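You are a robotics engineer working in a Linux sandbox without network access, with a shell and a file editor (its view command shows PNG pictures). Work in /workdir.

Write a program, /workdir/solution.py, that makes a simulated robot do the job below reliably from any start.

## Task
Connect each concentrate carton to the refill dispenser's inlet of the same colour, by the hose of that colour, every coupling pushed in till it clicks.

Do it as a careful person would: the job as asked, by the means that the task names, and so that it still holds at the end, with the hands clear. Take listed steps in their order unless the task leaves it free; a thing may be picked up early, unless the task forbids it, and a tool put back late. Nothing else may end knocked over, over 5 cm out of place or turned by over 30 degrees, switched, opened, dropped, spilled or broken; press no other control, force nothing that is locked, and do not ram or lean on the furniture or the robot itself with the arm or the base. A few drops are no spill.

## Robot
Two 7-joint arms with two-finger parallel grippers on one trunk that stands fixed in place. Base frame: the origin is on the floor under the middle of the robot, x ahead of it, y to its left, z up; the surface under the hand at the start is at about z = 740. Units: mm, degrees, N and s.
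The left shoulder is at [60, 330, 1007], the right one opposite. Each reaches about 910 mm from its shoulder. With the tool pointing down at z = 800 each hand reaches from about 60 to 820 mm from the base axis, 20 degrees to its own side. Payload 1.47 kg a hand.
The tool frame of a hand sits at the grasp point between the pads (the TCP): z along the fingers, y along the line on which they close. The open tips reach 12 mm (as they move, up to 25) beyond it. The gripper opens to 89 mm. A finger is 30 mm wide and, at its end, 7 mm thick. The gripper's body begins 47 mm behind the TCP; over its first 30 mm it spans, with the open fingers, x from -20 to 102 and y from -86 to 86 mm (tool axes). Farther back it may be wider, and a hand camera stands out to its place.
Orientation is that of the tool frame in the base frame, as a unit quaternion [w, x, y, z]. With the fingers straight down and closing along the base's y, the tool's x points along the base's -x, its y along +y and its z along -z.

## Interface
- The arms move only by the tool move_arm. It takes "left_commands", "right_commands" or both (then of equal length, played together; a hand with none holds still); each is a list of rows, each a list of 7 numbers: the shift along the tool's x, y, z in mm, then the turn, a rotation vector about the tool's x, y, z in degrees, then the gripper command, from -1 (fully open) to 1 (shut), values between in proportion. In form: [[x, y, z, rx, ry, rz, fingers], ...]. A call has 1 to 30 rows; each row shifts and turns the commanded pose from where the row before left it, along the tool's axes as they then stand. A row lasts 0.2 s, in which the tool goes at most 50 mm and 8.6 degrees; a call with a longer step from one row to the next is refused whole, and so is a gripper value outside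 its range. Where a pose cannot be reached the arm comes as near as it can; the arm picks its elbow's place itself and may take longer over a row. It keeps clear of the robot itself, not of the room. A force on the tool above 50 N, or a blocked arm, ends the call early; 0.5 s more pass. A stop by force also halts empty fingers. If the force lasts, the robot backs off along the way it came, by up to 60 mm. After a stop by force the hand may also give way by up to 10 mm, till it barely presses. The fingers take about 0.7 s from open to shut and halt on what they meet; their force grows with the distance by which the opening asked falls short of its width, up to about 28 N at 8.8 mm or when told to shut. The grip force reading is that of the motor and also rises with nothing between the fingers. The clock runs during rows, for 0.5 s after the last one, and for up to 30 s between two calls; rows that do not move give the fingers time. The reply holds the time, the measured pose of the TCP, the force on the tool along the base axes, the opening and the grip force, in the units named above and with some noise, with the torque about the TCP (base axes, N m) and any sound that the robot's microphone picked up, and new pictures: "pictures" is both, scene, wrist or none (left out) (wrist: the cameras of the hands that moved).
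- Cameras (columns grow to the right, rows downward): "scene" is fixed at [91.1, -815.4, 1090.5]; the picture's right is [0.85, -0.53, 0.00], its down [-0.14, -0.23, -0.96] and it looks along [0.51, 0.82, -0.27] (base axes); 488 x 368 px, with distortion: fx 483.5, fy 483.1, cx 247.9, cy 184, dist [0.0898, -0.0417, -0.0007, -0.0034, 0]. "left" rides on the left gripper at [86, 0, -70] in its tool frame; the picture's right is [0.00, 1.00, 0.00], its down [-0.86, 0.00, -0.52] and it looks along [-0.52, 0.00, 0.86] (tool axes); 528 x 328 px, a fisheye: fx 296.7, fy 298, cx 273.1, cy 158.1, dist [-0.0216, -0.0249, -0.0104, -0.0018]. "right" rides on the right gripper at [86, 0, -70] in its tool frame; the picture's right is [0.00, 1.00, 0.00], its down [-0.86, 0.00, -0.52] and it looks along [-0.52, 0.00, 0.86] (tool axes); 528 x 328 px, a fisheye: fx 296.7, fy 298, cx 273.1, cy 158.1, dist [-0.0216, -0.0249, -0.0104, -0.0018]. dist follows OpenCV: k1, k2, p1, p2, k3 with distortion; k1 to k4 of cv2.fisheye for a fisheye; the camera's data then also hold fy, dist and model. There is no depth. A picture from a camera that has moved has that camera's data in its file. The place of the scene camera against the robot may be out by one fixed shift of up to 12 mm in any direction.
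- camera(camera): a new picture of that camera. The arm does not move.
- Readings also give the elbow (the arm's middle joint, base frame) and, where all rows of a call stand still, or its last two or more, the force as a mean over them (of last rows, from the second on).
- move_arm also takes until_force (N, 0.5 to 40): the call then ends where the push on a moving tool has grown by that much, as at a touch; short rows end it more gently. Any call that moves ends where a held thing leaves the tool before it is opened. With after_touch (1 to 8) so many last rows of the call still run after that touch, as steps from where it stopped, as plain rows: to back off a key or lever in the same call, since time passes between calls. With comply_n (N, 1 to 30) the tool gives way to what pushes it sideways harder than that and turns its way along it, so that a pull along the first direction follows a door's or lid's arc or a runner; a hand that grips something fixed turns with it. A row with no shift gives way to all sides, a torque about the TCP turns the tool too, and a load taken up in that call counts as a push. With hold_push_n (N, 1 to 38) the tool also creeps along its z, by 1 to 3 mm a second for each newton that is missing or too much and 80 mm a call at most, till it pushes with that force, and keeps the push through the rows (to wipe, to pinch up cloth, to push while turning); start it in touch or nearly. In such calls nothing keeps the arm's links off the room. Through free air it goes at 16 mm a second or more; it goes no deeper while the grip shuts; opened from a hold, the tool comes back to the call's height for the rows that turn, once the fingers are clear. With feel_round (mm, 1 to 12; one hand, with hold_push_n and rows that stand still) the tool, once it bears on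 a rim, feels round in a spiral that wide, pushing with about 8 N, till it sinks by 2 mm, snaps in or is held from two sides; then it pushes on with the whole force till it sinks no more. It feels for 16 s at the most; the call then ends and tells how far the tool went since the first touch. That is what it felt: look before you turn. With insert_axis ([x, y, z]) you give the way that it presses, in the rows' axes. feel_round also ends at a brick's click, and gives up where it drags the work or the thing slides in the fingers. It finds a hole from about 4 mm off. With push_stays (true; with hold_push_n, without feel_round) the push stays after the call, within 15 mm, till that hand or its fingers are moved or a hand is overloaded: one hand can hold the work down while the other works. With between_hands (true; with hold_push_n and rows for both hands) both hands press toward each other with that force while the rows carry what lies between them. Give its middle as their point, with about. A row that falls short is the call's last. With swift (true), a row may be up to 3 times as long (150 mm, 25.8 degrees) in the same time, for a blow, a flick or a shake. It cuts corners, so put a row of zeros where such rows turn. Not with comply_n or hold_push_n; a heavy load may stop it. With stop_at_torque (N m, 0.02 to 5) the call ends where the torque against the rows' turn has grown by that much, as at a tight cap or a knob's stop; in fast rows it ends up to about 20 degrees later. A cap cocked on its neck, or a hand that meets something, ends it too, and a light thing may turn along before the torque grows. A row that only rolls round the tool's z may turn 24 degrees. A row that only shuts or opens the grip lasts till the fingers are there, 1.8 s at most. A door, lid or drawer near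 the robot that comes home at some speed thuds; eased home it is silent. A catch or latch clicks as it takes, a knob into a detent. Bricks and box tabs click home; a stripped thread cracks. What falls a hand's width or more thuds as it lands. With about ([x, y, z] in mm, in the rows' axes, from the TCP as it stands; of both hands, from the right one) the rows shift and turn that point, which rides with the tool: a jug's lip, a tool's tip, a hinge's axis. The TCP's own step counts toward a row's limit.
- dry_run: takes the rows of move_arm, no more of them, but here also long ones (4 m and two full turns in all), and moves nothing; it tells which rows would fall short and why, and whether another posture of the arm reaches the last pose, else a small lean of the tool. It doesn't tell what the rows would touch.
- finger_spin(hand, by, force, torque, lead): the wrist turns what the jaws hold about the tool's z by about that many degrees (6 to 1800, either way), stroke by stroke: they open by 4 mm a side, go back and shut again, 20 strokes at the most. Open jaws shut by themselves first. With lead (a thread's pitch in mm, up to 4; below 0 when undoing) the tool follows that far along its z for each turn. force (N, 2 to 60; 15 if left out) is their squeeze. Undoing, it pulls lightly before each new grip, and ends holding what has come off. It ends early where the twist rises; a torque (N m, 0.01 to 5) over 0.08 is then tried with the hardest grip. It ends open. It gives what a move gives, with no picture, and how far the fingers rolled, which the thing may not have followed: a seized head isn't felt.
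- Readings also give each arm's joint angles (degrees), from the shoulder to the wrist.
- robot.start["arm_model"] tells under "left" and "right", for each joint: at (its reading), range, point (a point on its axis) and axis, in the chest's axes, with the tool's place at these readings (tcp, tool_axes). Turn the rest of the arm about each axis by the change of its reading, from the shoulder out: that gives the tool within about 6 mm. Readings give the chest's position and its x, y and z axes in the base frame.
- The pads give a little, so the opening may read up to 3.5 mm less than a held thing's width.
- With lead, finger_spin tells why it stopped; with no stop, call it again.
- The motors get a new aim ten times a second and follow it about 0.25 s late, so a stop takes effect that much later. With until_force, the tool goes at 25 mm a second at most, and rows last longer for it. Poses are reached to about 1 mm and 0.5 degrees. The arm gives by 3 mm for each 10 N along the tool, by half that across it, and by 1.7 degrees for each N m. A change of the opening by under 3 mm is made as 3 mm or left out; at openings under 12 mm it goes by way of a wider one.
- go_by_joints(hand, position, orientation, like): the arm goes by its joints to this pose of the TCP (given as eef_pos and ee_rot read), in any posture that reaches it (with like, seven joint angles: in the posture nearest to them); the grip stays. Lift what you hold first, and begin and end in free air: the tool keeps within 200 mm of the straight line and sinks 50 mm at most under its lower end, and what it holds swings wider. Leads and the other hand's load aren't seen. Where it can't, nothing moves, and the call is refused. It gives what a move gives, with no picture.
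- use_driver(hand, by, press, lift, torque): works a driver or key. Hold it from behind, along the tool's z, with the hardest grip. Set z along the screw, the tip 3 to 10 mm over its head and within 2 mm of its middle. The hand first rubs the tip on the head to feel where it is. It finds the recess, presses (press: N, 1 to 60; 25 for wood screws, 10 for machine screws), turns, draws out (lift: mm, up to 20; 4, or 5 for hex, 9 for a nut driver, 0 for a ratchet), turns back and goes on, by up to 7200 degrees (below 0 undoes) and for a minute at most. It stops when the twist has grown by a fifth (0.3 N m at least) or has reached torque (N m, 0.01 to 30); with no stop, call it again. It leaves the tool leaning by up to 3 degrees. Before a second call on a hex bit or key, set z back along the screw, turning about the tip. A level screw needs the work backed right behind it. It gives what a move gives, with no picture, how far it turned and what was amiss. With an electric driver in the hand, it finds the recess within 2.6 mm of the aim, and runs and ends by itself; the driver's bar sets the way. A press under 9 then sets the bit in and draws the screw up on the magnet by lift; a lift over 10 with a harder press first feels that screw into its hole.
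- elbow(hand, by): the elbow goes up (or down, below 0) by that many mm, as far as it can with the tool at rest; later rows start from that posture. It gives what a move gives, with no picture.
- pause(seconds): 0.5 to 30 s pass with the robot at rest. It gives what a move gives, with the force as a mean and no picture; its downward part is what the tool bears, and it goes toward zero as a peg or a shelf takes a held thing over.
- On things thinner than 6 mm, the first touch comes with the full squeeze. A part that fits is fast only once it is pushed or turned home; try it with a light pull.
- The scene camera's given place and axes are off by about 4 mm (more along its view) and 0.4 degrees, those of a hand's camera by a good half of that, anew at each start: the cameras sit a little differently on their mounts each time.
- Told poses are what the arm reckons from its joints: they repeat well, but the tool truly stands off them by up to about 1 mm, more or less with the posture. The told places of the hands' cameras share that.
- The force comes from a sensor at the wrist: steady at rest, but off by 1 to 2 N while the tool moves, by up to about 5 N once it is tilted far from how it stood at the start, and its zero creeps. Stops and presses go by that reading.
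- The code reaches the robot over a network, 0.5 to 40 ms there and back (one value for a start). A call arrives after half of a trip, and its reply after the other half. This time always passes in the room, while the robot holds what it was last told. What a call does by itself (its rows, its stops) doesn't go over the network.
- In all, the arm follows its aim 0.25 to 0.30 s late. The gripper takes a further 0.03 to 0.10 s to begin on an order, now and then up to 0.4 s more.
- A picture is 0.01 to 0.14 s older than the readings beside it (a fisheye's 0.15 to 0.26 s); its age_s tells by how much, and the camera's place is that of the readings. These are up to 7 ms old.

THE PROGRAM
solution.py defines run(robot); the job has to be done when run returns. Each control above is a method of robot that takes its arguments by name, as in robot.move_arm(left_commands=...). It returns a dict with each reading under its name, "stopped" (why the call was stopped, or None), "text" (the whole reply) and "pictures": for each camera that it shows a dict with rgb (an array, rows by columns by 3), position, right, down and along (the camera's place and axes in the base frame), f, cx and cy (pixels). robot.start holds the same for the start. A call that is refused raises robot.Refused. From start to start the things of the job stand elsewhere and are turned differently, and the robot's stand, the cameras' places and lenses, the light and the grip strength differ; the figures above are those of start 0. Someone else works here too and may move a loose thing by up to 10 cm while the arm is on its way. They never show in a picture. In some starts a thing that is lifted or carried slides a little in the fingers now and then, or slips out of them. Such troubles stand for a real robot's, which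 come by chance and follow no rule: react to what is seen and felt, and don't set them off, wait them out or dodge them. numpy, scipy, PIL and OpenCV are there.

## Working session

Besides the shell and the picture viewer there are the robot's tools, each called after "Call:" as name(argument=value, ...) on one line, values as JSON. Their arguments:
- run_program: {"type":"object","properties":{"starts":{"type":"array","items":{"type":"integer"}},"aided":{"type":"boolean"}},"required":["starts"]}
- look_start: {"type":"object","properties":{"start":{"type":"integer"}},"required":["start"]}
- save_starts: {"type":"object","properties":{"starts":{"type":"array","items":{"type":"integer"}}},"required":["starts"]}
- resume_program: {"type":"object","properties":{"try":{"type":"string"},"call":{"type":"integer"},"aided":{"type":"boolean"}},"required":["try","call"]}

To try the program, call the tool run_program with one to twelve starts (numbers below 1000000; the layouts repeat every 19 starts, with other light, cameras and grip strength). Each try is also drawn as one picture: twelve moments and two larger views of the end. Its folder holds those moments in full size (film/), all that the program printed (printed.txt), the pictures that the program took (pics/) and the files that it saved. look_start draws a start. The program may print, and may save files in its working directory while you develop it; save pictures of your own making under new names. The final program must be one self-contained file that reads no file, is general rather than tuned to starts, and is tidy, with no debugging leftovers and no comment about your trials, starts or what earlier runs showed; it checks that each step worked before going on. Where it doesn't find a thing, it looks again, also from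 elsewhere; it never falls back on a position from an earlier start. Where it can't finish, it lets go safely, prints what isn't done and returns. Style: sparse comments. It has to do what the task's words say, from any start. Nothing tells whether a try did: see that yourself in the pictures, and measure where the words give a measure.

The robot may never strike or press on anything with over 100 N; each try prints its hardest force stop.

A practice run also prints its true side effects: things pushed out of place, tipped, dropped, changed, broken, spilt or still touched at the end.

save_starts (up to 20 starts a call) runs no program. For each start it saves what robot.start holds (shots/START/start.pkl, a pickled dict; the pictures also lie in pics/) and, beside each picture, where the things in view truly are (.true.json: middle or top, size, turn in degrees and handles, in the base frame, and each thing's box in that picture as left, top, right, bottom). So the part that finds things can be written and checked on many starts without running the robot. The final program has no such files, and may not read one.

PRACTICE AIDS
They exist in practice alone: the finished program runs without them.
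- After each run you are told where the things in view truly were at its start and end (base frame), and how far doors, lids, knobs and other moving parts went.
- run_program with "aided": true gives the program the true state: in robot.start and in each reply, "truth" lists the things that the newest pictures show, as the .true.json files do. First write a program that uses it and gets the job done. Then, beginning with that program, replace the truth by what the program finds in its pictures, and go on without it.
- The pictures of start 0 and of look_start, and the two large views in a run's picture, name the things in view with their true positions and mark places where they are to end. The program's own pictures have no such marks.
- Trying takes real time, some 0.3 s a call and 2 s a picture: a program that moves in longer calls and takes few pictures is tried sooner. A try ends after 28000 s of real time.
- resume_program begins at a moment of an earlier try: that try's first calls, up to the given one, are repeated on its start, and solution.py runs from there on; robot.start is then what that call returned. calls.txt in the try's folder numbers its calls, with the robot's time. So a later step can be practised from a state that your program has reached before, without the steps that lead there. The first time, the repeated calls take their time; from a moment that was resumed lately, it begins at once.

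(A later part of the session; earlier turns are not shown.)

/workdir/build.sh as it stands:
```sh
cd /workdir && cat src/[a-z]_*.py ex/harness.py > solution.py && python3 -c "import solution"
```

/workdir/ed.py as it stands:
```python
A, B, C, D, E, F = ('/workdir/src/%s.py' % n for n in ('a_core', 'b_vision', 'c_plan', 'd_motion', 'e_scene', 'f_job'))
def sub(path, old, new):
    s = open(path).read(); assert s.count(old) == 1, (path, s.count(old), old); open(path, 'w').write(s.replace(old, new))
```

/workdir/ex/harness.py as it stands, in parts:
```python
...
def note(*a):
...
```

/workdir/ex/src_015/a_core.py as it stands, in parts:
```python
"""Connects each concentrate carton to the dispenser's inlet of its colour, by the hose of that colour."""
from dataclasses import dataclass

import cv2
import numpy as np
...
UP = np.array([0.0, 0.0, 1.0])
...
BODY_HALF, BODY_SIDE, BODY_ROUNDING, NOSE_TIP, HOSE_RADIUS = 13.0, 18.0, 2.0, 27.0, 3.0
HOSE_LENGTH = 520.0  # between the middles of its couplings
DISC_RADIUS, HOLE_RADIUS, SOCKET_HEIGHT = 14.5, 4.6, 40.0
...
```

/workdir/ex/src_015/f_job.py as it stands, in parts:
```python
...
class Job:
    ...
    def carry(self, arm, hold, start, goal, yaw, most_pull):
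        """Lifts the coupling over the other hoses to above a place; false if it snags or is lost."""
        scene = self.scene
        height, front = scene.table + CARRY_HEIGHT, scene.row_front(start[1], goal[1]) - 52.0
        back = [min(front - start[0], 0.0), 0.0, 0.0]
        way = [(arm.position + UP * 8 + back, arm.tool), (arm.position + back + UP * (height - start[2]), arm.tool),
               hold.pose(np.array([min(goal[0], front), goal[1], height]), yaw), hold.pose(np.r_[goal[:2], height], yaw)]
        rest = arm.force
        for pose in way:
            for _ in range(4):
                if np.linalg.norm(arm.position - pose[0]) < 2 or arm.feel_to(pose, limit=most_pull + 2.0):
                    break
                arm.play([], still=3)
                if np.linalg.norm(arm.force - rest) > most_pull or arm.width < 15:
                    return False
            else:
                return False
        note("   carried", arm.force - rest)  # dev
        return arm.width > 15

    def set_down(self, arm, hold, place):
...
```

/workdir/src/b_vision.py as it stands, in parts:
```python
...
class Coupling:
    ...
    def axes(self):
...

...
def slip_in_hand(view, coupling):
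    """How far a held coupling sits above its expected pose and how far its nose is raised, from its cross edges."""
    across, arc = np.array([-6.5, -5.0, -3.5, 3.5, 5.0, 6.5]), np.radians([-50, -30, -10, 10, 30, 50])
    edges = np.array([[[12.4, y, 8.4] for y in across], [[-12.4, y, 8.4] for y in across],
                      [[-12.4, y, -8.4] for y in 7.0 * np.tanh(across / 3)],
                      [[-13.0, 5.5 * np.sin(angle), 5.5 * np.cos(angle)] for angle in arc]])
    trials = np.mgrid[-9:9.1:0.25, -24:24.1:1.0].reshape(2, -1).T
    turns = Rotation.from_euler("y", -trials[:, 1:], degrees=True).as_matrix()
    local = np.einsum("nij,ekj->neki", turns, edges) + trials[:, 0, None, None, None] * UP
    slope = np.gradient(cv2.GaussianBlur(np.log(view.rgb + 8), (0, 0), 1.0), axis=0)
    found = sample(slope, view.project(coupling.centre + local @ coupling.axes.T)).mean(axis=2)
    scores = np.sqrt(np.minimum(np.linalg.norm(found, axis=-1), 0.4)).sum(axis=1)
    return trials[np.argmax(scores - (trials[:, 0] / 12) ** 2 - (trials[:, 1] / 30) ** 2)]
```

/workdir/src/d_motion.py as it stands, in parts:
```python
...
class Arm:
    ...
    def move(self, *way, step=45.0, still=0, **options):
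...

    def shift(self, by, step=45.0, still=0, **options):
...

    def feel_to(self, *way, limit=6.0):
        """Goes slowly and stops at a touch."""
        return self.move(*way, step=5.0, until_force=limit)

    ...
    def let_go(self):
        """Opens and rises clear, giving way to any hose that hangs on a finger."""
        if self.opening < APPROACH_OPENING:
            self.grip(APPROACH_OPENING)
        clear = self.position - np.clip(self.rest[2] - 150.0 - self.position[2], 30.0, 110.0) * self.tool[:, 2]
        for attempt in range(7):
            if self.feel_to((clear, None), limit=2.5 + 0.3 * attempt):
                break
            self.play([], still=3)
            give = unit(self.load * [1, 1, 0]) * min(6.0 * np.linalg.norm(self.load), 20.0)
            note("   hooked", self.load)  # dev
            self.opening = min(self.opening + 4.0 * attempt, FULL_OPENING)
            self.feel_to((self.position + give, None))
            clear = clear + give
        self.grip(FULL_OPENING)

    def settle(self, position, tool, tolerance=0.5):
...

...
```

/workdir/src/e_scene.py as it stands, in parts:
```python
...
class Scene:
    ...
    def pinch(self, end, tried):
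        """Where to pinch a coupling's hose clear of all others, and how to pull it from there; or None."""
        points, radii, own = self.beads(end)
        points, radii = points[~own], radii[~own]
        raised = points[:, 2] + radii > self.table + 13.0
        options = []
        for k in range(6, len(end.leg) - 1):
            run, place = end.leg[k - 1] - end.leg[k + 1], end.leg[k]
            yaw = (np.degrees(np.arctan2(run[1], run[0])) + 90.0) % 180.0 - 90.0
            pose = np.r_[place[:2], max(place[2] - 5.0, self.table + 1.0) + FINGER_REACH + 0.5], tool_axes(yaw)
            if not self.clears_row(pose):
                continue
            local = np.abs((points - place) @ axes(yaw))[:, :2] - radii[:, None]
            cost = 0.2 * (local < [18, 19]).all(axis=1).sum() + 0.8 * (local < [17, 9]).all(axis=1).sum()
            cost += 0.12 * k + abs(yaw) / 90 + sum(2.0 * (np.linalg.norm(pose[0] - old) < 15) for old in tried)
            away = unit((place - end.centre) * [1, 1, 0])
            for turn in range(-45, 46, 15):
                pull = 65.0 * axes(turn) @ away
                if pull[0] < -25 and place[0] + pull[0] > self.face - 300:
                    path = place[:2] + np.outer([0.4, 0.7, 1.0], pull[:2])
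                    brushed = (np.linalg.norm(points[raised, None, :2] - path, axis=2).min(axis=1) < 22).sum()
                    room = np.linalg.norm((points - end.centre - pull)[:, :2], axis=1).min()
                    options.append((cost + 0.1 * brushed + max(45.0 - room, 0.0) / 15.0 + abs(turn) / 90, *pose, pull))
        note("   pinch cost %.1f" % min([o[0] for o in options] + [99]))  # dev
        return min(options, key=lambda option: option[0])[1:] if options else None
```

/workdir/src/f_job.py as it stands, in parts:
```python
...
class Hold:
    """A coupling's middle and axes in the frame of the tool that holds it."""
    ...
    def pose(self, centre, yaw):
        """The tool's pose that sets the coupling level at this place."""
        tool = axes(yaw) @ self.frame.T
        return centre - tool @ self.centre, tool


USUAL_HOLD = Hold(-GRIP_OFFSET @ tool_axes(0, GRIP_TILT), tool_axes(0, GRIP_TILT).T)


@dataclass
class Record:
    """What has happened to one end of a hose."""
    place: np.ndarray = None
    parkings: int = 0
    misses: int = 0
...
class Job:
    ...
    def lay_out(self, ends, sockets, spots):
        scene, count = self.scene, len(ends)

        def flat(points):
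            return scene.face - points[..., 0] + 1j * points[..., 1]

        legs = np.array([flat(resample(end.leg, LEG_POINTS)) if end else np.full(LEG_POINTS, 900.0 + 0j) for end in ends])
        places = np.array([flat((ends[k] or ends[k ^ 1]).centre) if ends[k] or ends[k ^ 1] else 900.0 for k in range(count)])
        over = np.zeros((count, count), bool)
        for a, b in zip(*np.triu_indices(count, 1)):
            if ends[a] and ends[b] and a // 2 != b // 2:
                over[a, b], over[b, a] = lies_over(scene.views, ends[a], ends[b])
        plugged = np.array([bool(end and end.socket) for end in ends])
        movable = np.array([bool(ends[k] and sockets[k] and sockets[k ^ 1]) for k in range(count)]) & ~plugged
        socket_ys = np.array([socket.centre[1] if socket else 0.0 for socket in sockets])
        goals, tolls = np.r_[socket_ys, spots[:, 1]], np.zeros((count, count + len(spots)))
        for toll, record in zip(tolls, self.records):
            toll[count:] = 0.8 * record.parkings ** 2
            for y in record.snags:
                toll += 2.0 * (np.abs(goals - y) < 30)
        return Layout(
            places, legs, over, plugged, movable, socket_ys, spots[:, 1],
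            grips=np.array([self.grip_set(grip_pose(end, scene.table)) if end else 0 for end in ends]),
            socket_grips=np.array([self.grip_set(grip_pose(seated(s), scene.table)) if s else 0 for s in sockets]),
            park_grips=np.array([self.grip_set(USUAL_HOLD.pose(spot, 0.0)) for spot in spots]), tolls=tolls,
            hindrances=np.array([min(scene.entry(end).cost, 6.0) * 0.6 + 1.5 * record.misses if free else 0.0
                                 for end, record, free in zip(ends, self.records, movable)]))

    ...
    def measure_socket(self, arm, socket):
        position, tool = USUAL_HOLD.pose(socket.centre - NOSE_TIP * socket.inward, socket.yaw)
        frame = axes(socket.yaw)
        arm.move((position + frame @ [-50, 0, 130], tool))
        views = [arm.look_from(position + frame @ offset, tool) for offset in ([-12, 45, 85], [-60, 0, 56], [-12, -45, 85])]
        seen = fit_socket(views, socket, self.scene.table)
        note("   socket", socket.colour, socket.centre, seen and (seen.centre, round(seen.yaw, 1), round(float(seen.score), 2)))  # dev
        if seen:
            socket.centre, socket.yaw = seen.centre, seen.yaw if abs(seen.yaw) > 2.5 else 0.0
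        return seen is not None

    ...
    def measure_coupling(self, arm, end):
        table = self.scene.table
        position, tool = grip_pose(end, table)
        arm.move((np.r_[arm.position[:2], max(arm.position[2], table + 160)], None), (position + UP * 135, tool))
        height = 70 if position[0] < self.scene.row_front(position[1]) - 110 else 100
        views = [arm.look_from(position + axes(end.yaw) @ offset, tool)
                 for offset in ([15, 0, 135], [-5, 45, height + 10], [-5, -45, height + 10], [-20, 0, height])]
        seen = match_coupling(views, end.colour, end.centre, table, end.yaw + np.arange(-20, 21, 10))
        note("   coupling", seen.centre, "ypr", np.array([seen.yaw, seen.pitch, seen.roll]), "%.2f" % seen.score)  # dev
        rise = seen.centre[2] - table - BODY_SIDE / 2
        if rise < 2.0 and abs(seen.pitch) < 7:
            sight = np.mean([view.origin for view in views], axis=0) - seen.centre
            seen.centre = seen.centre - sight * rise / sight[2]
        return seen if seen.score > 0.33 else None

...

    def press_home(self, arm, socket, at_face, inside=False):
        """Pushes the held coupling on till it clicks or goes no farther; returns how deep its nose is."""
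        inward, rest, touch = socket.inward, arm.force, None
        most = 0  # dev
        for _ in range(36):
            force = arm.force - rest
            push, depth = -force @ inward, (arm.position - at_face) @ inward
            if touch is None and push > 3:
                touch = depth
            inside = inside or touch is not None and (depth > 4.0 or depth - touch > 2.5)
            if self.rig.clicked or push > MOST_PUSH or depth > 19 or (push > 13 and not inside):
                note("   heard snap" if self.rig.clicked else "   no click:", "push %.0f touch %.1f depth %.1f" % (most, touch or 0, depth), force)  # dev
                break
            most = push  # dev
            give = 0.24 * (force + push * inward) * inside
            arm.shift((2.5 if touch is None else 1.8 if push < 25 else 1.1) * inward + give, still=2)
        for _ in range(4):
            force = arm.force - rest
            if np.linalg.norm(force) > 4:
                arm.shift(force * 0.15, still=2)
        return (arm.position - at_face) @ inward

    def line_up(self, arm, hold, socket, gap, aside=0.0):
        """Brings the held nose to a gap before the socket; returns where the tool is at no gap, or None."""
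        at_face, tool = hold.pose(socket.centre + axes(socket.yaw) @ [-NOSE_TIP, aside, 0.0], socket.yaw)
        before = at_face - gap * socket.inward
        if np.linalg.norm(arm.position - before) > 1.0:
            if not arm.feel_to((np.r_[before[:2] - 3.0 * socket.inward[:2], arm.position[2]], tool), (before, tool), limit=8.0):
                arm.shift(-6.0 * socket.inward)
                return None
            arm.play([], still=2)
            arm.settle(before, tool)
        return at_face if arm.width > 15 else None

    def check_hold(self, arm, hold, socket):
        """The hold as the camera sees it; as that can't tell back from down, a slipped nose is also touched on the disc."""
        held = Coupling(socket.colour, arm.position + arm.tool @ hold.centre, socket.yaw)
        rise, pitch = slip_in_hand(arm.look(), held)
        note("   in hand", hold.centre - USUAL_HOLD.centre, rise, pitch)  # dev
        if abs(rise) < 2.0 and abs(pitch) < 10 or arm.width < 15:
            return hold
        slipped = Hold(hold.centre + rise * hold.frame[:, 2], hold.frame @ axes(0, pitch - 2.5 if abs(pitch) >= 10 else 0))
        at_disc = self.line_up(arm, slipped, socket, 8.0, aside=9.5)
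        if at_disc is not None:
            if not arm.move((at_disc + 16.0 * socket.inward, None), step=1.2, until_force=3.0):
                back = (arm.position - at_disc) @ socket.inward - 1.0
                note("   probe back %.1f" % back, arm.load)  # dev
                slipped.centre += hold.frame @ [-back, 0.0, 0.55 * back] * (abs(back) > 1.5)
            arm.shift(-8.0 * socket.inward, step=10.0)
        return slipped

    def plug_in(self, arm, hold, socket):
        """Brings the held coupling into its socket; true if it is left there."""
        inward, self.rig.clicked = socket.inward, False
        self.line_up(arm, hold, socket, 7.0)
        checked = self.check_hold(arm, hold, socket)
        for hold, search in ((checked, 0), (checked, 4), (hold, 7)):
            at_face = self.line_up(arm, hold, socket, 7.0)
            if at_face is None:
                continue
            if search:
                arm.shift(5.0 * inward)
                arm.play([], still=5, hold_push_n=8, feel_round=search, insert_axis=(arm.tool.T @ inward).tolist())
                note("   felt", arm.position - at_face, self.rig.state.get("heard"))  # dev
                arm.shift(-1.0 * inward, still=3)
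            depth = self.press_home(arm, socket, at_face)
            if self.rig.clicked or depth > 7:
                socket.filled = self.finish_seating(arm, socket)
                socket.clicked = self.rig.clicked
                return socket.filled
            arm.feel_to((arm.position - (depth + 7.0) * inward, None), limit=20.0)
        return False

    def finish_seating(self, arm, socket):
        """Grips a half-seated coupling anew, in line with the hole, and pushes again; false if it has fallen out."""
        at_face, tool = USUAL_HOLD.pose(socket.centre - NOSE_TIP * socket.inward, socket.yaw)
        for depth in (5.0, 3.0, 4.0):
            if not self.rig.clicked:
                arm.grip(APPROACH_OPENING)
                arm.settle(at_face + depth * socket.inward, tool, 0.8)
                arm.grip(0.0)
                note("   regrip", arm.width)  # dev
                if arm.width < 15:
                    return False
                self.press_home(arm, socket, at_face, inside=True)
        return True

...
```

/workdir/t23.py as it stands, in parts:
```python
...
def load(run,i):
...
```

```bash
cd /workdir && mkdir -p ex/src_018 && cp src/*.py ex/src_018/ && python3 - <<'E'
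from ed import *
sub(D,'''    def feel_to(self, *way, limit=6.0):''','''    def steer(self, by, tool, pivot):
        """Shifts, and turns back about a point of the tool by what the wrist has given under load."""
        self.move((self.position + by + (self.tool - tool) @ pivot, tool), still=2)

    def feel_to(self, *way, limit=6.0):''')
sub(D,'''            if self.feel_to((clear, None), limit=2.5 + 0.3 * attempt):
                break''','''            if self.feel_to((clear, None), limit=2.5 + 0.3 * attempt) or not self.rig.state["stopped"]:
                break''')
sub(F,'''    def press_home(self, arm, socket, at_face, inside=False):
        """Pushes the held coupling on till it clicks or goes no farther; returns how deep its nose is."""
        inward, rest, touch = socket.inward, arm.force, None
''','''    def press_home(self, arm, hold, socket, inside=False):
        """Pushes the held coupling on till it clicks or goes no farther; returns how deep its nose is."""
        at_face, tool = hold.before(socket)
        inward, rest, touch = socket.inward, arm.force, None
''')
sub(F,'''            give = 0.24 * (force + push * inward) * inside
            arm.shift((2.5 if touch is None else 1.8 if push < 25 else 1.1) * inward + give, still=2)
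        for _ in range(4):
            force = arm.force - rest
            if np.linalg.norm(force) > 4:
                arm.shift(force * 0.15, still=2)
''','''            give = 0.1 * (force + push * inward) * inside
            arm.steer((2.5 if touch is None else 1.8 if push < 25 else 1.1) * inward + give, tool, hold.nose)
        for _ in range(6):
            force = arm.force - rest
            if np.linalg.norm(force) > 3:
                arm.steer(0.2 * force, tool, hold.nose)
''')
sub(F,'''        return centre - tool @ self.centre, tool

''','''        return centre - tool @ self.centre, tool

    def before(self, socket, gap=0.0, aside=0.0):
        """The tool's pose that sets the coupling's nose a gap before this socket."""
        return self.pose(socket.centre + axes(socket.yaw) @ [-NOSE_TIP - gap, aside, 0.0], socket.yaw)

    @property
    def nose(self):
        return self.centre + NOSE_TIP * self.frame[:, 0]

''')
sub(F,'''        position, tool = USUAL_HOLD.pose(socket.centre - NOSE_TIP * socket.inward, socket.yaw)
        frame = axes(socket.yaw)
''','''        position, tool = USUAL_HOLD.before(socket)
        frame = axes(socket.yaw)
''')
sub(F,'''        """Brings the held nose to a gap before the socket; returns where the tool is at no gap, or None."""
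        at_face, tool = hold.pose(socket.centre + axes(socket.yaw) @ [-NOSE_TIP, aside, 0.0], socket.yaw)
        before = at_face - gap * socket.inward
''','''        """Brings the held nose to a gap before the socket; false if something is in the way or it is lost."""
        before, tool = hold.before(socket, gap, aside)
''')
sub(F,'''                arm.shift(-6.0 * socket.inward)
                return None
''','''                arm.shift(-6.0 * socket.inward)
                return False
''')
sub(F,'''        return at_face if arm.width > 15 else None
''','''        return arm.width > 15
''')
sub(F,'''        if abs(rise) < 2.0 and abs(pitch) < 10 or arm.width < 15:
            return hold
        slipped = Hold(hold.centre + rise * hold.frame[:, 2], hold.frame @ axes(0, pitch - 2.5 if abs(pitch) >= 10 else 0))
        at_disc = self.line_up(arm, slipped, socket, 8.0, aside=9.5)
        if at_disc is not None:
''','''        slipped = Hold(hold.centre + rise * hold.frame[:, 2], hold.frame @ axes(0, pitch))
        if abs(rise) < 2.0 and abs(pitch) < 8:
            return slipped if np.linalg.norm(slipped.nose - hold.nose) > 2.0 else hold
        if arm.width > 15 and self.line_up(arm, slipped, socket, 8.0, aside=9.5):
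            at_disc = slipped.before(socket, aside=9.5)[0]
''')
sub(B,'''    return trials[np.argmax(scores - (trials[:, 0] / 12) ** 2 - (trials[:, 1] / 30) ** 2)]''','''    return trials[np.argmax(scores - (trials[:, 0] / 12) ** 2 - (trials[:, 1] / 30) ** 2)] - [0.0, EDGE_PITCH]''')
sub(A,'''HOSE_LENGTH = 520.0''','''EDGE_PITCH = 2.0  # degrees by which the rounded edges make a level coupling look nose-up
HOSE_LENGTH = 520.0''')
sub(F,'''            at_face = self.line_up(arm, hold, socket, 7.0)
            if at_face is None:
                continue
''','''            if not self.line_up(arm, hold, socket, 7.0):
                continue
''')
sub(F,'''note("   felt", arm.position - at_face,''','''note("   felt", arm.position - hold.before(socket)[0],''')
sub(F,'''            depth = self.press_home(arm, socket, at_face)''','''            depth = self.press_home(arm, hold, socket)''')
sub(F,'''        at_face, tool = USUAL_HOLD.pose(socket.centre - NOSE_TIP * socket.inward, socket.yaw)
        for depth in (5.0, 3.0, 4.0):''','''        for depth in (5.0, 3.0, 4.0):''')
sub(F,'''arm.settle(at_face + depth * socket.inward, tool, 0.8)''','''arm.settle(*USUAL_HOLD.before(socket, -depth), 0.8)''')
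sub(F,'''self.press_home(arm, socket, at_face, inside=True)''','''self.press_home(arm, USUAL_HOLD, socket, inside=True)''')
sub(F,'''0.6 + 1.5 * record.misses if free''','''0.6 + 1.5 * max(record.misses - 1, 0) if free''')
sub(F,'''(position + UP * 135, tool))
        height = 70''','''(position + UP * 135, tool))
        if np.linalg.norm(arm.position - position - UP * 135) > 15:
            return None
        height = 70''')
sub(E,'''        options = []
        for k in range(6, len(end.leg) - 1):''','''        anchors = [other.centre for other in self.ends if other.colour == end.colour and other.socket]
        options = []
        for k in range(6, min(len(end.leg) - 1, 19)):''')
sub(E,'''            for turn in range(-45, 46, 15):
                pull = 65.0 * axes(turn) @ away
                if pull[0] < -25 and place[0] + pull[0] > self.face - 300:
''','''            for turn, length in product(range(-45, 46, 15), (65.0, 40.0)):
                pull = length * axes(turn) @ away
                slack = all(np.linalg.norm(place + pull - anchor) < HOSE_LENGTH - 100 - 10 * k for anchor in anchors)
                if slack and pull[0] < -25 and place[0] + pull[0] > self.face - 270:
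''')
sub(E,'''options.append((cost + 0.1 * brushed + max(45.0 - room, 0.0) / 15.0 + abs(turn) / 90, *pose, pull))''','''extra = 0.1 * brushed + max(45.0 - room, 0.0) / 15.0 + abs(turn) / 90 + 40.0 / length
                    options.append((cost + extra, *pose, pull))''')
sub(A,'''from dataclasses import dataclass
''','''from dataclasses import dataclass
from itertools import product
''')
E
sh build.sh && python3 -c "import solution" && cat t23.py && grep -n "def check_hold" -A22 src/f_job.py
```

```text
import solution as S,pickle,sys,numpy as np,cv2
def load(run,i):
    s=pickle.load(open(f'runs/{run}/scenes.pkl','rb'))[i]
    sc=S.Scene(740.);sc.sockets=[S.Socket(**k) for k in s['sockets']]
    sc.ends=[S.Coupling(**dict(e,socket=sc.sockets[e['socket']] if e['socket'] is not None else None)) for e in s['ends']]
    return s,sc
if __name__=='__main__':
  tiles=[]
  for run,i,col in (('015_start4',17,'yellow'),('015_start4',15,'green'),('015_start4',9,'pink'),('015_start1',7,'yellow'),('015_start1',8,'yellow'),('015_start1',14,'yellow')):
    s,sc=load(run,i);im=cv2.resize(s['im'][:205],None,fx=1.5,fy=1.5,interpolation=cv2.INTER_CUBIC);x0,y0=s['corner']
    px=lambda p:(int(round((y0-p[1])/1.6*1.5)),int(round((x0-p[0])/1.6*1.5)))
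    e=max((e for e in sc.ends if e.colour==col and not e.socket),key=lambda e:e.centre[0])
    for o in sc.ends:
        for p in o.leg: cv2.circle(im,px(p),1,(255,255,255) if o is e else (0,0,0),-1)
    p,t,pull=sc.pinch(e,());print(run,i,S.NOTES[-1],sc.entry(e))
    cv2.line(im,px(p-9*t[:,1]),px(p+9*t[:,1]),(255,0,0),2);cv2.arrowedLine(im,px(p),px(p+pull),(255,0,0),1)
    tiles.append(im)
  cv2.imwrite('v/s.png',np.vstack([np.hstack(tiles[k:k+2]) for k in (0,2,4)])[...,::-1])
364:    def check_hold(self, arm, hold, socket):
365-        """The hold as the camera sees it; as that can't tell back from down, a slipped nose is also touched on the disc."""
366-        held = Coupling(socket.colour, arm.position + arm.tool @ hold.centre, socket.yaw)
367-        rise, pitch = slip_in_hand(arm.look(), held)
368-        note("   in hand", hold.centre - USUAL_HOLD.centre, rise, pitch)  # dev
369-        slipped = Hold(hold.centre + rise * hold.frame[:, 2], hold.frame @ axes(0, pitch))
370-        if abs(rise) < 2.0 and abs(pitch) < 8:
371-            return slipped if np.linalg.norm(slipped.nose - hold.nose) > 2.0 else hold
372-        if arm.width > 15 and self.line_up(arm, slipped, socket, 8.0, aside=9.5):
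373-            at_disc = slipped.before(socket, aside=9.5)[0]
374-            if not arm.move((at_disc + 16.0 * socket.inward, None), step=1.2, until_force=3.0):
375-                back = (arm.position - at_disc) @ socket.inward - 1.0
376-                note("   probe back %.1f" % back, arm.load)  # dev
377-                slipped.centre += hold.frame @ [-back, 0.0, 0.55 * back] * (abs(back) > 1.5)
378-            arm.shift(-8.0 * socket.inward, step=10.0)
379-        return slipped
380-
381-    def plug_in(self, arm, hold, socket):
382-        """Brings the held coupling into its socket; true if it is left there."""
383-        inward, self.rig.clicked = socket.inward, False
384-        self.line_up(arm, hold, socket, 7.0)
385-        checked = self.check_hold(arm, hold, socket)
386-        for hold, search in ((checked, 0), (checked, 4), (hold, 7)):
```

```bash
cd /workdir && python3 - <<'E'
from ed import *
sub(D,'''        """Shifts, and turns back about a point of the tool by what the wrist has given under load."""
        self.move((self.position + by + (self.tool - tool) @ pivot, tool), still=2)
''','''        """Shifts, and tilts back about a point of the tool by what the wrist has given under load."""
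        sag = Rotation.from_matrix(self.tool.T @ tool).as_rotvec() * [0, 1, 0]
        level = self.tool @ Rotation.from_rotvec(sag).as_matrix()
        self.move((self.position + by + (self.tool - level) @ pivot, level), still=2)
''')
E
sh build.sh && python3 -c "import solution" && python3 t23.py
```

```text
015_start4 17    pinch cost 4.4 Entry(cost=inf, landing=0.0, seat=0.0, lift=0.0)
015_start4 15    pinch cost 19.7 Entry(cost=inf, landing=0.0, seat=0.0, lift=0.0)
015_start4 9    pinch cost 14.7 Entry(cost=inf, landing=0.0, seat=0.0, lift=0.0)
015_start1 7    pinch cost 5.2 Entry(cost=inf, landing=0.0, seat=0.0, lift=0.0)
015_start1 8    pinch cost 7.2 Entry(cost=inf, landing=0.0, seat=0.0, lift=0.0)
015_start1 14    pinch cost 6.7 Entry(cost=inf, landing=0.0, seat=0.0, lift=0.0)
```

Call:
run_program(starts=[14,16,18,4], aided=true)

```text
start 14: the program ran to its end; ended at 1564 s after 784 calls; force stops 0; side effects: none; picture: runs/019_start14/film.png
truly, at the start (base frame, mm): purple hose middle [442.0, 1.0, 749.0]; purple hose coupling middle [512.0, 125.0, 749.0], turned -43.0 degrees; purple hose coupling middle [540.0, 86.0, 749.0], turned -32.0 degrees; blue hose middle [347.0, 211.0, 743.0]; blue hose coupling middle [479.0, 261.0, 749.0], turned -86.0 degrees; blue hose coupling middle [485.0, 181.0, 749.0], turned -86.0 degrees; pink hose middle [416.0, -29.0, 744.0]; pink hose coupling middle [556.0, -49.0, 749.0], turned -114.0 degrees; pink hose coupling middle [525.0, -112.0, 749.0], turned -111.0 degrees; green hose middle [453.0, -267.0, 748.0]; green hose coupling middle [503.0, -396.0, 749.0], turned -139.0 degrees; green hose coupling middle [590.0, -335.0, 749.0], turned -129.0 degrees; yellow hose middle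 [448.0, -240.0, 745.0]; yellow hose coupling middle [595.0, -254.0, 750.0], turned -82.0 degrees; yellow hose coupling middle [567.0, -184.0, 749.0], turned -85.0 degrees
truly, at the end (base frame, mm): purple hose middle [522.0, 88.0, 767.0]; purple hose coupling middle [639.0, 235.0, 780.0], turned -89.0 degrees; purple hose coupling middle [638.0, -64.0, 780.0], turned -92.0 degrees; blue hose middle [521.0, 0.0, 764.0]; blue hose coupling middle [639.0, 145.0, 780.0], turned -90.0 degrees; blue hose coupling middle [638.0, -144.0, 780.0], turned -91.0 degrees; pink hose middle [505.0, 14.0, 757.0]; pink hose coupling middle [639.0, 55.0, 779.0], turned -90.0 degrees; pink hose coupling middle [638.0, -25.0, 780.0], turned -90.0 degrees; green hose middle [507.0, -184.0, 760.0]; green hose coupling middle [639.0, -266.0, 780.0], turned -90.0 degrees; green hose coupling middle [638.0, -105.0, 780.0], turned -90.0 degrees; yellow hose middle [507.0, -271.0, 759.0]; yellow hose coupling middle [639.0, -355.0, 780.0], turned -91.0 degrees; yellow hose coupling middle [638.0, -185.0, 780.0], turned -89.0 degrees; sweeper wheel middle [640.0, 582.0, 770.0], turned -90.0 degrees

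start 16: the program ran to its end; ended at 1724 s after 861 calls; force stops 0; side effects: none; picture: runs/019_start16/film.png
truly, at the start (base frame, mm): purple hose middle [411.0, 56.0, 744.0]; purple hose coupling middle [541.0, 111.0, 749.0], turned -83.0 degrees; purple hose coupling middle [550.0, 32.0, 749.0], turned -83.0 degrees; blue hose middle [395.0, 234.0, 744.0]; blue hose coupling middle [531.0, 270.0, 749.0], turned -92.0 degrees; blue hose coupling middle [529.0, 190.0, 749.0], turned -92.0 degrees; pink hose middle [409.0, -74.0, 744.0]; pink hose coupling middle [540.0, -20.0, 749.0], turned -84.0 degrees; pink hose coupling middle [548.0, -100.0, 749.0], turned -84.0 degrees; green hose middle [451.0, -328.0, 744.0]; green hose coupling middle [584.0, -378.0, 749.0], turned -94.0 degrees; green hose coupling middle [590.0, -298.0, 749.0], turned -94.0 degrees; yellow hose middle [462.0, -185.0, 744.0]; yellow hose coupling middle [597.0, -228.0, 749.0], turned -91.0 degrees; yellow hose coupling middle [599.0, -148.0, 749.0], turned -91.0 degrees; hand wash carton middle [732.0, 55.0, 790.0], turned -90.0 degrees
truly, at the end (base frame, mm): purple hose middle [522.0, 87.0, 762.0]; purple hose coupling middle [638.0, 237.0, 780.0], turned -87.0 degrees; purple hose coupling middle [639.0, -64.0, 780.0], turned -92.0 degrees; blue hose middle [520.0, 3.0, 766.0]; blue hose coupling middle [639.0, 145.0, 780.0], turned -89.0 degrees; blue hose coupling middle [638.0, -143.0, 780.0], turned -92.0 degrees; pink hose middle [507.0, 4.0, 758.0]; pink hose coupling middle [639.0, 56.0, 780.0], turned -90.0 degrees; pink hose coupling middle [639.0, -24.0, 780.0], turned -90.0 degrees; green hose middle [507.0, -184.0, 760.0];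 green hose coupling middle [639.0, -265.0, 780.0], turned -90.0 degrees; green hose coupling middle [639.0, -104.0, 780.0], turned -90.0 degrees; yellow hose middle [507.0, -271.0, 759.0]; yellow hose coupling middle [640.0, -355.0, 780.0], turned -90.0 degrees; yellow hose coupling middle [639.0, -184.0, 780.0], turned -90.0 degrees; sweeper wheel middle [640.0, 582.0, 770.0], turned -90.0 degrees

start 18: the program ran to its end; ended at 1459 s after 750 calls; force stops 0; side effects: none; picture: runs/019_start18/film.png
truly, at the start (base frame, mm): purple hose middle [397.0, 100.0, 744.0]; purple hose coupling middle [515.0, 181.0, 749.0], turned -71.0 degrees; purple hose coupling middle [541.0, 88.0, 749.0], turned -78.0 degrees; blue hose middle [389.0, 260.0, 744.0]; blue hose coupling middle [505.0, 340.0, 749.0], turned -72.0 degrees; blue hose coupling middle [530.0, 264.0, 749.0], turned -72.0 degrees; pink hose middle [359.0, -32.0, 745.0]; pink hose coupling middle [497.0, -6.0, 749.0], turned -93.0 degrees; pink hose coupling middle [487.0, -37.0, 749.0], turned -76.0 degrees; green hose middle [387.0, -271.0, 744.0]; green hose coupling middle [511.0, -338.0, 749.0], turned -102.0 degrees; green hose coupling middle [528.0, -260.0, 749.0], turned -102.0 degrees; yellow hose middle [392.0, -123.0, 745.0]; yellow hose coupling middle [534.0, -182.0, 749.0], turned -100.0 degrees; yellow hose coupling middle [519.0, -91.0, 749.0], turned -98.0 degrees; floor cleaner carton middle [682.0, 195.0, 790.0], turned -90.0 degrees
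truly, at the end (base frame, mm): purple hose middle [471.0, 133.0, 761.0]; purple hose coupling middle [586.0, 287.0, 780.0], turned -85.0 degrees; purple hose coupling middle [589.0, -15.0, 780.0], turned -90.0 degrees; blue hose middle [489.0, 58.0, 778.0]; blue hose coupling middle [589.0, -94.0, 779.0], turned -91.0 degrees; blue hose coupling middle [589.0, 195.0, 780.0], turned -89.0 degrees; pink hose middle [481.0, 2.0, 763.0]; pink hose coupling middle [589.0, 105.0, 780.0], turned -89.0 degrees; pink hose coupling middle [588.0, 25.0, 780.0], turned -88.0 degrees; green hose middle [456.0, -135.0, 764.0]; green hose coupling middle [589.0, -215.0, 780.0], turned -91.0 degrees; green hose coupling middle [589.0, -55.0, 780.0], turned -89.0 degrees; yellow hose middle [469.0, -181.0, 760.0]; yellow hose coupling middle [589.0, -304.0, 780.0], turned -91.0 degrees; yellow hose coupling middle [589.0, -134.0, 780.0], turned -91.0 degrees; sweeper wheel middle [590.0, 632.0, 770.0], turned -90.0 degrees

start 4: the program ran to its end; ended at 2239 s after 1116 calls; force stops 0; side effects: none; picture: runs/019_start4/film.png
truly, at the start (base frame, mm): purple hose middle [460.0, -19.0, 745.0]; purple hose coupling middle [545.0, 95.0, 749.0], turned -51.0 degrees; purple hose coupling middle [585.0, 37.0, 749.0], turned -50.0 degrees; blue hose middle [414.0, 295.0, 744.0]; blue hose coupling middle [550.0, 258.0, 749.0], turned -122.0 degrees; blue hose coupling middle [508.0, 190.0, 749.0], turned -122.0 degrees; pink hose middle [438.0, -92.0, 745.0]; pink hose coupling middle [557.0, -132.0, 750.0], turned -123.0 degrees; pink hose coupling middle [569.0, -101.0, 749.0], turned -82.0 degrees; green hose middle [409.0, -280.0, 745.0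]; green hose coupling middle [517.0, -382.0, 749.0], turned -120.0 degrees; green hose coupling middle [539.0, -306.0, 749.0], turned -124.0 degrees; yellow hose middle [406.0, -251.0, 751.0]; yellow hose coupling middle [541.0, -265.0, 750.0], turned 79.0 degrees; yellow hose coupling middle [529.0, -224.0, 749.0], turned 112.0 degrees; whitener carton middle [733.0, -265.0, 790.0], turned -90.0 degrees
truly, at the end (base frame, mm): purple hose middle [524.0, 85.0, 770.0]; purple hose coupling middle [639.0, 235.0, 780.0], turned -88.0 degrees; purple hose coupling middle [639.0, -65.0, 779.0], turned -91.0 degrees; blue hose middle [535.0, -32.0, 769.0]; blue hose coupling middle [639.0, 144.0, 780.0], turned -88.0 degrees; blue hose coupling middle [639.0, -146.0, 780.0], turned -88.0 degrees; pink hose middle [521.0, -8.0, 762.0]; pink hose coupling middle [639.0, -25.0, 780.0], turned -92.0 degrees; pink hose coupling middle [639.0, 55.0, 780.0], turned -89.0 degrees; green hose middle [540.0, -193.0, 767.0]; green hose coupling middle [639.0, -265.0, 780.0], turned -90.0 degrees; green hose coupling middle [639.0, -106.0, 780.0], turned -88.0 degrees; yellow hose middle [542.0, -221.0, 777.0]; yellow hose coupling middle [639.0, -355.0, 780.0], turned 89.0 degrees; yellow hose coupling middle [639.0, -186.0, 779.0], turned 90.0 degrees; sweeper wheel middle [640.0, 582.0, 770.0], turned -90.0 degrees
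```

```bash
cd /workdir; for s in 14 16 18 4; do echo "== $s"; python3 br.py 019_start$s | cut -c1-300; cat runs/019_start$s/printed.txt; tail -1 runs/019_start$s/notes.txt; done
```

```text
== 14

#0 16 18 right yellow [591 -254 751] 8 park [552 -383 749]
#1 47 48 right yellow [573 -180 751] 18 plug [635 -185 780] snap 21 5.0 14.4
#2 103 104 left pink [552 -48 749] -23 plug [635 55 780] snap 18 3.3 13.5
#3 156 157 right pink [545 -127 749] -38 plug [635 -26 780] snap 20 3.9 13.4
#4 209 210 right green [582 -335 749] -35 plug [635 -104 780] snap 20 4.2 13.6
#5 262 263 right yellow [561 -387 750] -46 plug [632 -353 780] snap 15 4.2 13.7
#6 314 315 right green [477 -392 750] -72 plug [635 -263 780] snap 24 2.9 13.4
#7 373 374 right blue [482 181 750] 4 plug [635 -143 780] <reach@379 z905 F0,0,0> einf 0.0 0.0 0.0 <FAILED pick>
#8 388 389 left blue [482 181 751] 4 plug [636 -144 779] snap 22 4.7 14.1
#9 444 445 left purple [548 187 751] 56 park [553 246 749 ] e0.5 0.0 0.0 0.0
#10 472 473 left purple [593 176 750] 19 plug [635 -65 780] snap 24 4.3 14.2
#11 528 529 left purple [553 227 749] 53 plug [635 232 780] snap 29 3.6 14.9
#12 587 <pinch cost 13> tug 588 left blue [488 133 750] [438 59 766] [-49 -42 0 ] <touch@591 z770 F0,0,2> <pinch 0>
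#13 603 <pinch cost 15> tug 604 left blue [485 130 750 ] [439 53 766] [-56 -31 0 ] <touch@607 z770 F0,1,2> <pinch 0>
#14 619 <pinch cost 16> tug 620 left blue [486 124 750] [439 47 766] [-57 -31 0 ] <touch@623 z770 F0,0,1> <pinch 0>
#15 635 <pinch cost 17> tug 636 left blue [486 124 751] [448 54 766] [-62 -18 0 ] <touch@639 z774 F0,0,3> <pinch 0>
#16 651 <pinch cost 16> tug 652 left blue [483 125 751] [436 37 766] [-55 -34 0 ] <touch@655 z771 F1,0,2> <pinch 0>
#17 667 <pinch cost 20> tug 668 left blue [483 125 750] [439 35 766] [-54 -36 0 ] <touch@671 z770 F0,0,2> <pinch 0>
#18 683 <pinch cost 19> tug 684 left blue [481 127 751 ] [448 54 766] [-60 -23 0 ] <touch@687 z772 F0,0,3> <pinch 0>
#19 699 <pinch cost 18> tug 700 left blue [482 127 750] [447 56 766] [-61 -21 0 ] <touch@703 z772 F0,0,3> <pinch 0>
#20 715 <pinch cost 20> tug 716 left blue [481 128 750] [446 56 766] [-61 -20 0 ] <touch@719 z771 F0,0,3> <pinch 0>
#21 731 732 left blue [501 116 750 ] 56 plug [635 145 780] snap 24 4.0 15.0
#22 785 <cpu 105 calls 785>
cpu 105 calls 785
== 16

#0 16 17 right yellow [595 -148 749] -1 park [555 -172 749]
#1 44 45 right pink [545 -100 749] 5 plug [638 -26 780] snap 28 3.8 15.1
#2 102 103 right green [586 -298 748] -4 plug [638 -107 780] snap 30 3.5 13.4
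#3 162 163 right yellow [573 -224 751] 5 park [555 -277 749 ]
#4 188 189 right green [573 -350 749] -42 park [555 -232 749 ]
#5 214 215 right yellow [555 -277 749] -7 plug [635 -353 780] snap 20 4.0 14.6
#6 271 272 right yellow [566 -141 750] 23 plug [638 -185 780] snap 27 4.2 14.4
#7 326 327 right green [617 -257 751] -26 plug [635 -263 780] {in hand [-0.1 -0. -0.3] 1.75 -5.0} snap 36 3.7 14.8
#8 388 389 left blue [528 270 750] 1 park [554 309 749 ]
#9 414 415 left blue [535 186 751 ] -15 park [554 68 749 ]
#10 440 441 left purple [537 110 750] 6 plug [629 235 780] <touch@448 z818 F-1,0,0> snap 18 3.9 13.2
#11 503 504 left blue [549 283 750] 30 plug [638 145 780] snap 22 4.0 14.8
#12 556 <pinch cost 5> tug 557 left blue [577 60 749] [530 77 769] [-41 49 0 ] <pinch 4>
#13 574 <pinch cost 7> tug 575 left blue [558 68 750] [524 89 768] [-31 57 0 ] <touch@578 z770 F0,0,0> <pinch 5>
#14 593 <pinch cost 9> tug 595 left blue [558 65 750] [525 88 768] [-28 58 0 ] <touch@598 z771 F0,0,0> <pinch 5>
#15 613 <pinch cost 11> tug 615 left blue [558 64 750] [525 87 768] [-28 58 0 ] <touch@618 z771 F0,0,0> <pinch 5>
#16 633 <pinch cost 16> tug 634 left blue [559 63 750] [508 94 768] [-31 56 0 ] <pinch 4>
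#17 651 <pinch cost 2> tug 652 left pink [617 10 750] [537 12 766] [-65 1 0 ] <pinch 5>
#18 669 <pinch cost 9> tug 670 left blue [557 69 750] [506 99 768] [-32 56 0 ] <touch@673 z770 F0,0,0> <pinch 3>
#19 687 689 right blue [554 71 749] -34 plug [635 -146 780] e3.3 -40.0 0.0 5.0 {in hand [1.1 0. 4.7] 2.0 3.0} <touch@717 z803 F0,0,0> <probe back -2 [-0 -0 -0]> snap 17 4.6 12.6
#20 752 753 right purple [574 35 750] -42 plug [638 -65 780] <reach@760 z901 F0,0,0> <reach@765 z871 F0,-1,0> snap 21 4.0 13.5
#21 807 808 left pink [601 5 750] -1 plug [638 55 780] snap 26 3.8 14.8
#22 862 <cpu 138 calls 862>
cpu 138 calls 862
== 18

#0 16 17 left blue [528 263 750] 18 plug [587 193 780] snap 20 5.0 15.5
#1 71 72 left blue [511 345 751] 31 park [507 302 749 ]
#2 98 100 right yellow [517 -90 750] -8 plug [590 -137 780] snap 27 3.1 14.0
#3 156 157 left purple [539 87 750] 11 park [507 135 749 ]
#4 183 184 left blue [524 310 752] 22 plug [587 -95 780] snap 21 5.2 14.1
#5 238 239 left purple [512 178 750] 18 plug [581 289 780] {socket purple [593. 289. 780.] (([590.9, 288.3, 780.4]), (4.2), 1.0)} <touch@246 z819 F-1,0,0> {socket purple [597.7 288.3 780.4] (([598.3, 289. , 779.9]), (4.3), 1.0)} e2.3 -45.0 0.0 0.0 snap 16 3.3 11.5
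#6 302 303 left purple [552 111 750] -21 park [507 150 749 ] <touch@320 z837 F1,0,-1> <hooked [1 -0 -0]> <touch@323 z864 F0,0,0> <hooked [0 0 0]> <reach@329 z987 F0,0,0>
#7 335 336 left pink [499 -1 748] 7 plug [590 106 780] e2.8 -45.0 0.0 0.0 <touch@354 z829 F0,-2,-1> <touch@356 z829 F0,-4,-1> F[0.3 -4. -1.5] <FAILED carry>
#8 370 371 left pink [510 21 749 ] 6 park [507 74 749 ] e1.5 20.0 0.0 0.0
#9 396 397 left pink [547 -36 748] 16 plug [590 25 780] e0.5 5.0 0.0 0.0 snap 21 4.5 14.1
#10 450 452 right green [525 -260 749] -11 plug [590 -56 780] snap 21 5.2 14.6
#11 504 505 right yellow [551 -205 750] -31 park [505 -261 749 ]
#12 530 531 right green [497 -307 751] -55 plug [590 -218 780] snap 19 4.4 14.2
#13 584 585 right yellow [514 -259 750] -41 plug [590 -308 780] snap 24 3.9 14.8
#14 641 642 left pink [513 100 749] 44 plug [587 105 780 ] snap 21 4.5 15.5
#15 696 697 left purple [514 145 750] -27 plug [590 -17 780] {coupling [514.5 145.6 749.2] ypr [-27.9 3.9 -2.5] 0.67} e1.9 15.0 0.0 0.0 snap 21 3.9 13.2
#16 751 <cpu 102 calls 751>
cpu 102 calls 751
== 4

#0 16 17 right purple [581 35 749] 39 plug [635 -65 780] snap 27 3.8 14.4
#1 72 73 left purple [540 93 749] 37 park [554 172 749 ]
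#2 98 99 left blue [503 190 748] -31 park [554 97 749 ]
#3 125 127 right pink [535 -128 751] -45 plug [635 -26 780] <touch@139 z783 F-1,0,2> <FAILED pick>
#4 149 150 left purple [570 176 750] 46 plug [635 232 780] snap 23 0.1 13.6
#5 204 205 right yellow [526 -225 753] 20 plug [638 -185 780] e0.4 0.0 0.0 0.0 <touch@217 z775 F0,0,0> snap 24 5.5 15.0
#6 256 257 left pink [542 -94 752] -37 plug [635 52 780] e2.8 15.0 0.0 5.0 snap 22 4.0 14.8
#7 313 <pinch cost 18> tug 314 left pink [626 21 779] [581 44 801] [-35 54 0 ] <pinch 5>
#8 332 334 right blue [589 141 751] 3 plug [638 -146 780] <no click: push 12 touch -0 depth -0 [-16 -1 6]> <felt [5 -0 3] None> snap 37 5.1 13.4
#9 405 406 left pink [617 99 749] 17 plug [637 -24 780 ] snap 24 3.3 13.0
#10 459 460 left blue [527 145 749] 62 plug [635 142 780] snap 30 1.7 13.1
#11 522 523 right green [557 -302 751] -46 plug [638 -107 780] e2.3 15.0 0.0 0.0 {in hand [-0.5 -0. -0.1] -2.25 3.0} <touch@552 z804 F0,-1,0> <probe back 2 [-0 -0 0]> snap 32 3.8 13.7
#12 591 <pinch cost 22> tug 592 right yellow [613 -114 752] [464 -107 776] [-57 -29 0 ] <pinch 5> <touch@597 z778 F1,-1,0> <tug held [2 0 1]>
#13 609 <pinch cost 23> tug 611 right yellow [614 -115 752] [574 -112 777] [-41 50 0 ] <touch@614 z782 F0,-1,2> <pinch 4> <touch@616 z784 F3,0,0> <tug held [5 2 0]>
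#14 628 629 right green [507 -326 750 ] -53 plug [638 -266 780] snap 23 5.0 15.3
#15 685 <pinch cost 28> tug 686 right yellow [611 -123 753] [572 -118 775] [-39 51 0 ] <touch@689 z796 F0,0,3> <pinch 0>
#16 700 <pinch cost 26> tug 701 right yellow [611 -109 753] [571 -111 775] [-47 44 0 ] <touch@704 z782 F0,-1,2> <pinch 4> <touch@706 z784 F1,-1,1> <tug held [2 -0 1]>
#17 718 <pinch cost 27> tug 719 right yellow [614 -111 750] [574 -114 775] [-48 43 0 ] <touch@722 z782 F1,-1,2> <pinch 4> <touch@724 z784 F3,0,0> <tug held [4 0 1]>
#18 736 <pinch cost 32> tug 738 right yellow [614 -118 751] [574 -118 775] [-46 45 0 ] <touch@741 z795 F-1,-1,4> <pinch 0>
#19 752 <pinch cost 34> tug 753 right yellow [613 -117 751] [573 -117 775] [-46 45 0 ] <touch@756 z783 F0,0,2> <pinch 5> <touch@758 z786 F2,0,0> <tug held [4 1 1]>
#20 770 <pinch cost 29> tug 771 right yellow [614 -127 753] [473 -75 791] [-58 -27 0 ] <pinch 5> <touch@776 z798 F0,-1,0> <touch@778 z804 F2,-2,-1> <tug held [3 -2 0 ]>
#21 791 <pinch cost 25> tug 792 right yellow [612 -123 753] [492 -100 797] [-61 -21 0 ] <pinch 5> <touch@797 z803 F0,-1,0> <tug held [2 -1 -0]>
#22 810 <pinch cost 22> tug 811 right yellow [613 -121 752 ] [477 -93 799] [-54 -35 0 ] <pinch 5> <touch@816 z805 F1,-1,0> <tug held [2 -1 0]>
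#23 829 <pinch cost 22> tug 830 right yellow [612 -120 753] [500 -112 799] [-63 -12 0 ] <pinch 5> <touch@835 z805 F1,-2,0> <tug held [2 -1 0]>
#24 848 <pinch cost 23> tug 849 right yellow [613 -120 752] [483 -109 801] [-58 -27 0 ] <pinch 5> <touch@854 z804 F1,-1,0> <tug held [2 -1 0]>
#25 867 <pinch cost 22> tug 868 right yellow [612 -119 751] [469 -159 788] [-56 31 0 ] <pinch 8>
#26 882 <pinch cost 23> tug 883 right yellow [613 -119 750] [483 -113 800] [-57 -29 0 ] <pinch 5> <touch@888 z804 F1,-1,0> <tug held [2 -1 0]>
#27 901 <pinch cost 22> tug 902 right yellow [612 -118 751] [462 -166 776] [-57 29 0 ] <pinch 5> <touch@908 z791 F0,0,0> <touch@910 z792 F0,-1,0> <touch@912 z791 F0,0,0> <touch@914 z791 F0,-1,0> <tug held [0 -0 0]>
#28 926 <pinch cost 24> tug 927 right yellow [585 -107 755] [438 -165 770 ] [-37 -14 0 ] <touch@930 z776 F0,-1,2> <pinch 0>
#29 942 <pinch cost 26> tug 944 right yellow [588 -107 752] [477 -150 782] [-36 16 0 ] <pinch 8> <touch@949 z789 F2,0,-1> <tug held [2 0 0]>
#30 962 964 right yellow [570 -77 753] 36 plug [635 -353 780] {coupling [572. -76.9 751.8] ypr [35.8 -12.5 0.8] 0.94} e0.3 0.0 0.0 0.0 <touch@981 z830 F-1,1,-2> <touch@983 z830 F0,3,-2> F[0.4 4.2 -1.5] <FAILED carry> <touch@986 z795 F0,-1,1>
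#31 997 998 right yellow [568 -125 793] 22 park [554 -323 749 ] {coupling [569. -125.8 794.4] ypr [21.5 18.2 11. ] 0.96} <touch@1011 z825 F1,2,-2> F[0.2 2.2 -0.4] <touch@1017 z773 F0,0,0>
#32 1027 1028 right yellow [560 -324 756] -87 park [554 -398 749 ] <touch@1041 z828 F0,1,-1> F[0.2 3.6 -0.3] <touch@1046 z772 F0,2,0> <touch@1048 z859 F0,0,-1> <hooked [0 1 -0]>
#33 1059 1060 right yellow [556 -360 757] -55 plug [637 -354 779] {coupling [558.6 -359.2 756.6] ypr [-54.7 9.3 22.3] 0.91} {in hand [0.5 -0. 0.6] -4.25 -2.0} <touch@1083 z805 F-1,0,-1> <probe back -0 [-0 0 -0]> snap 23 3.6 13.9
#34 1117 <cpu 150 calls 1117>
cpu 150 calls 1117
```

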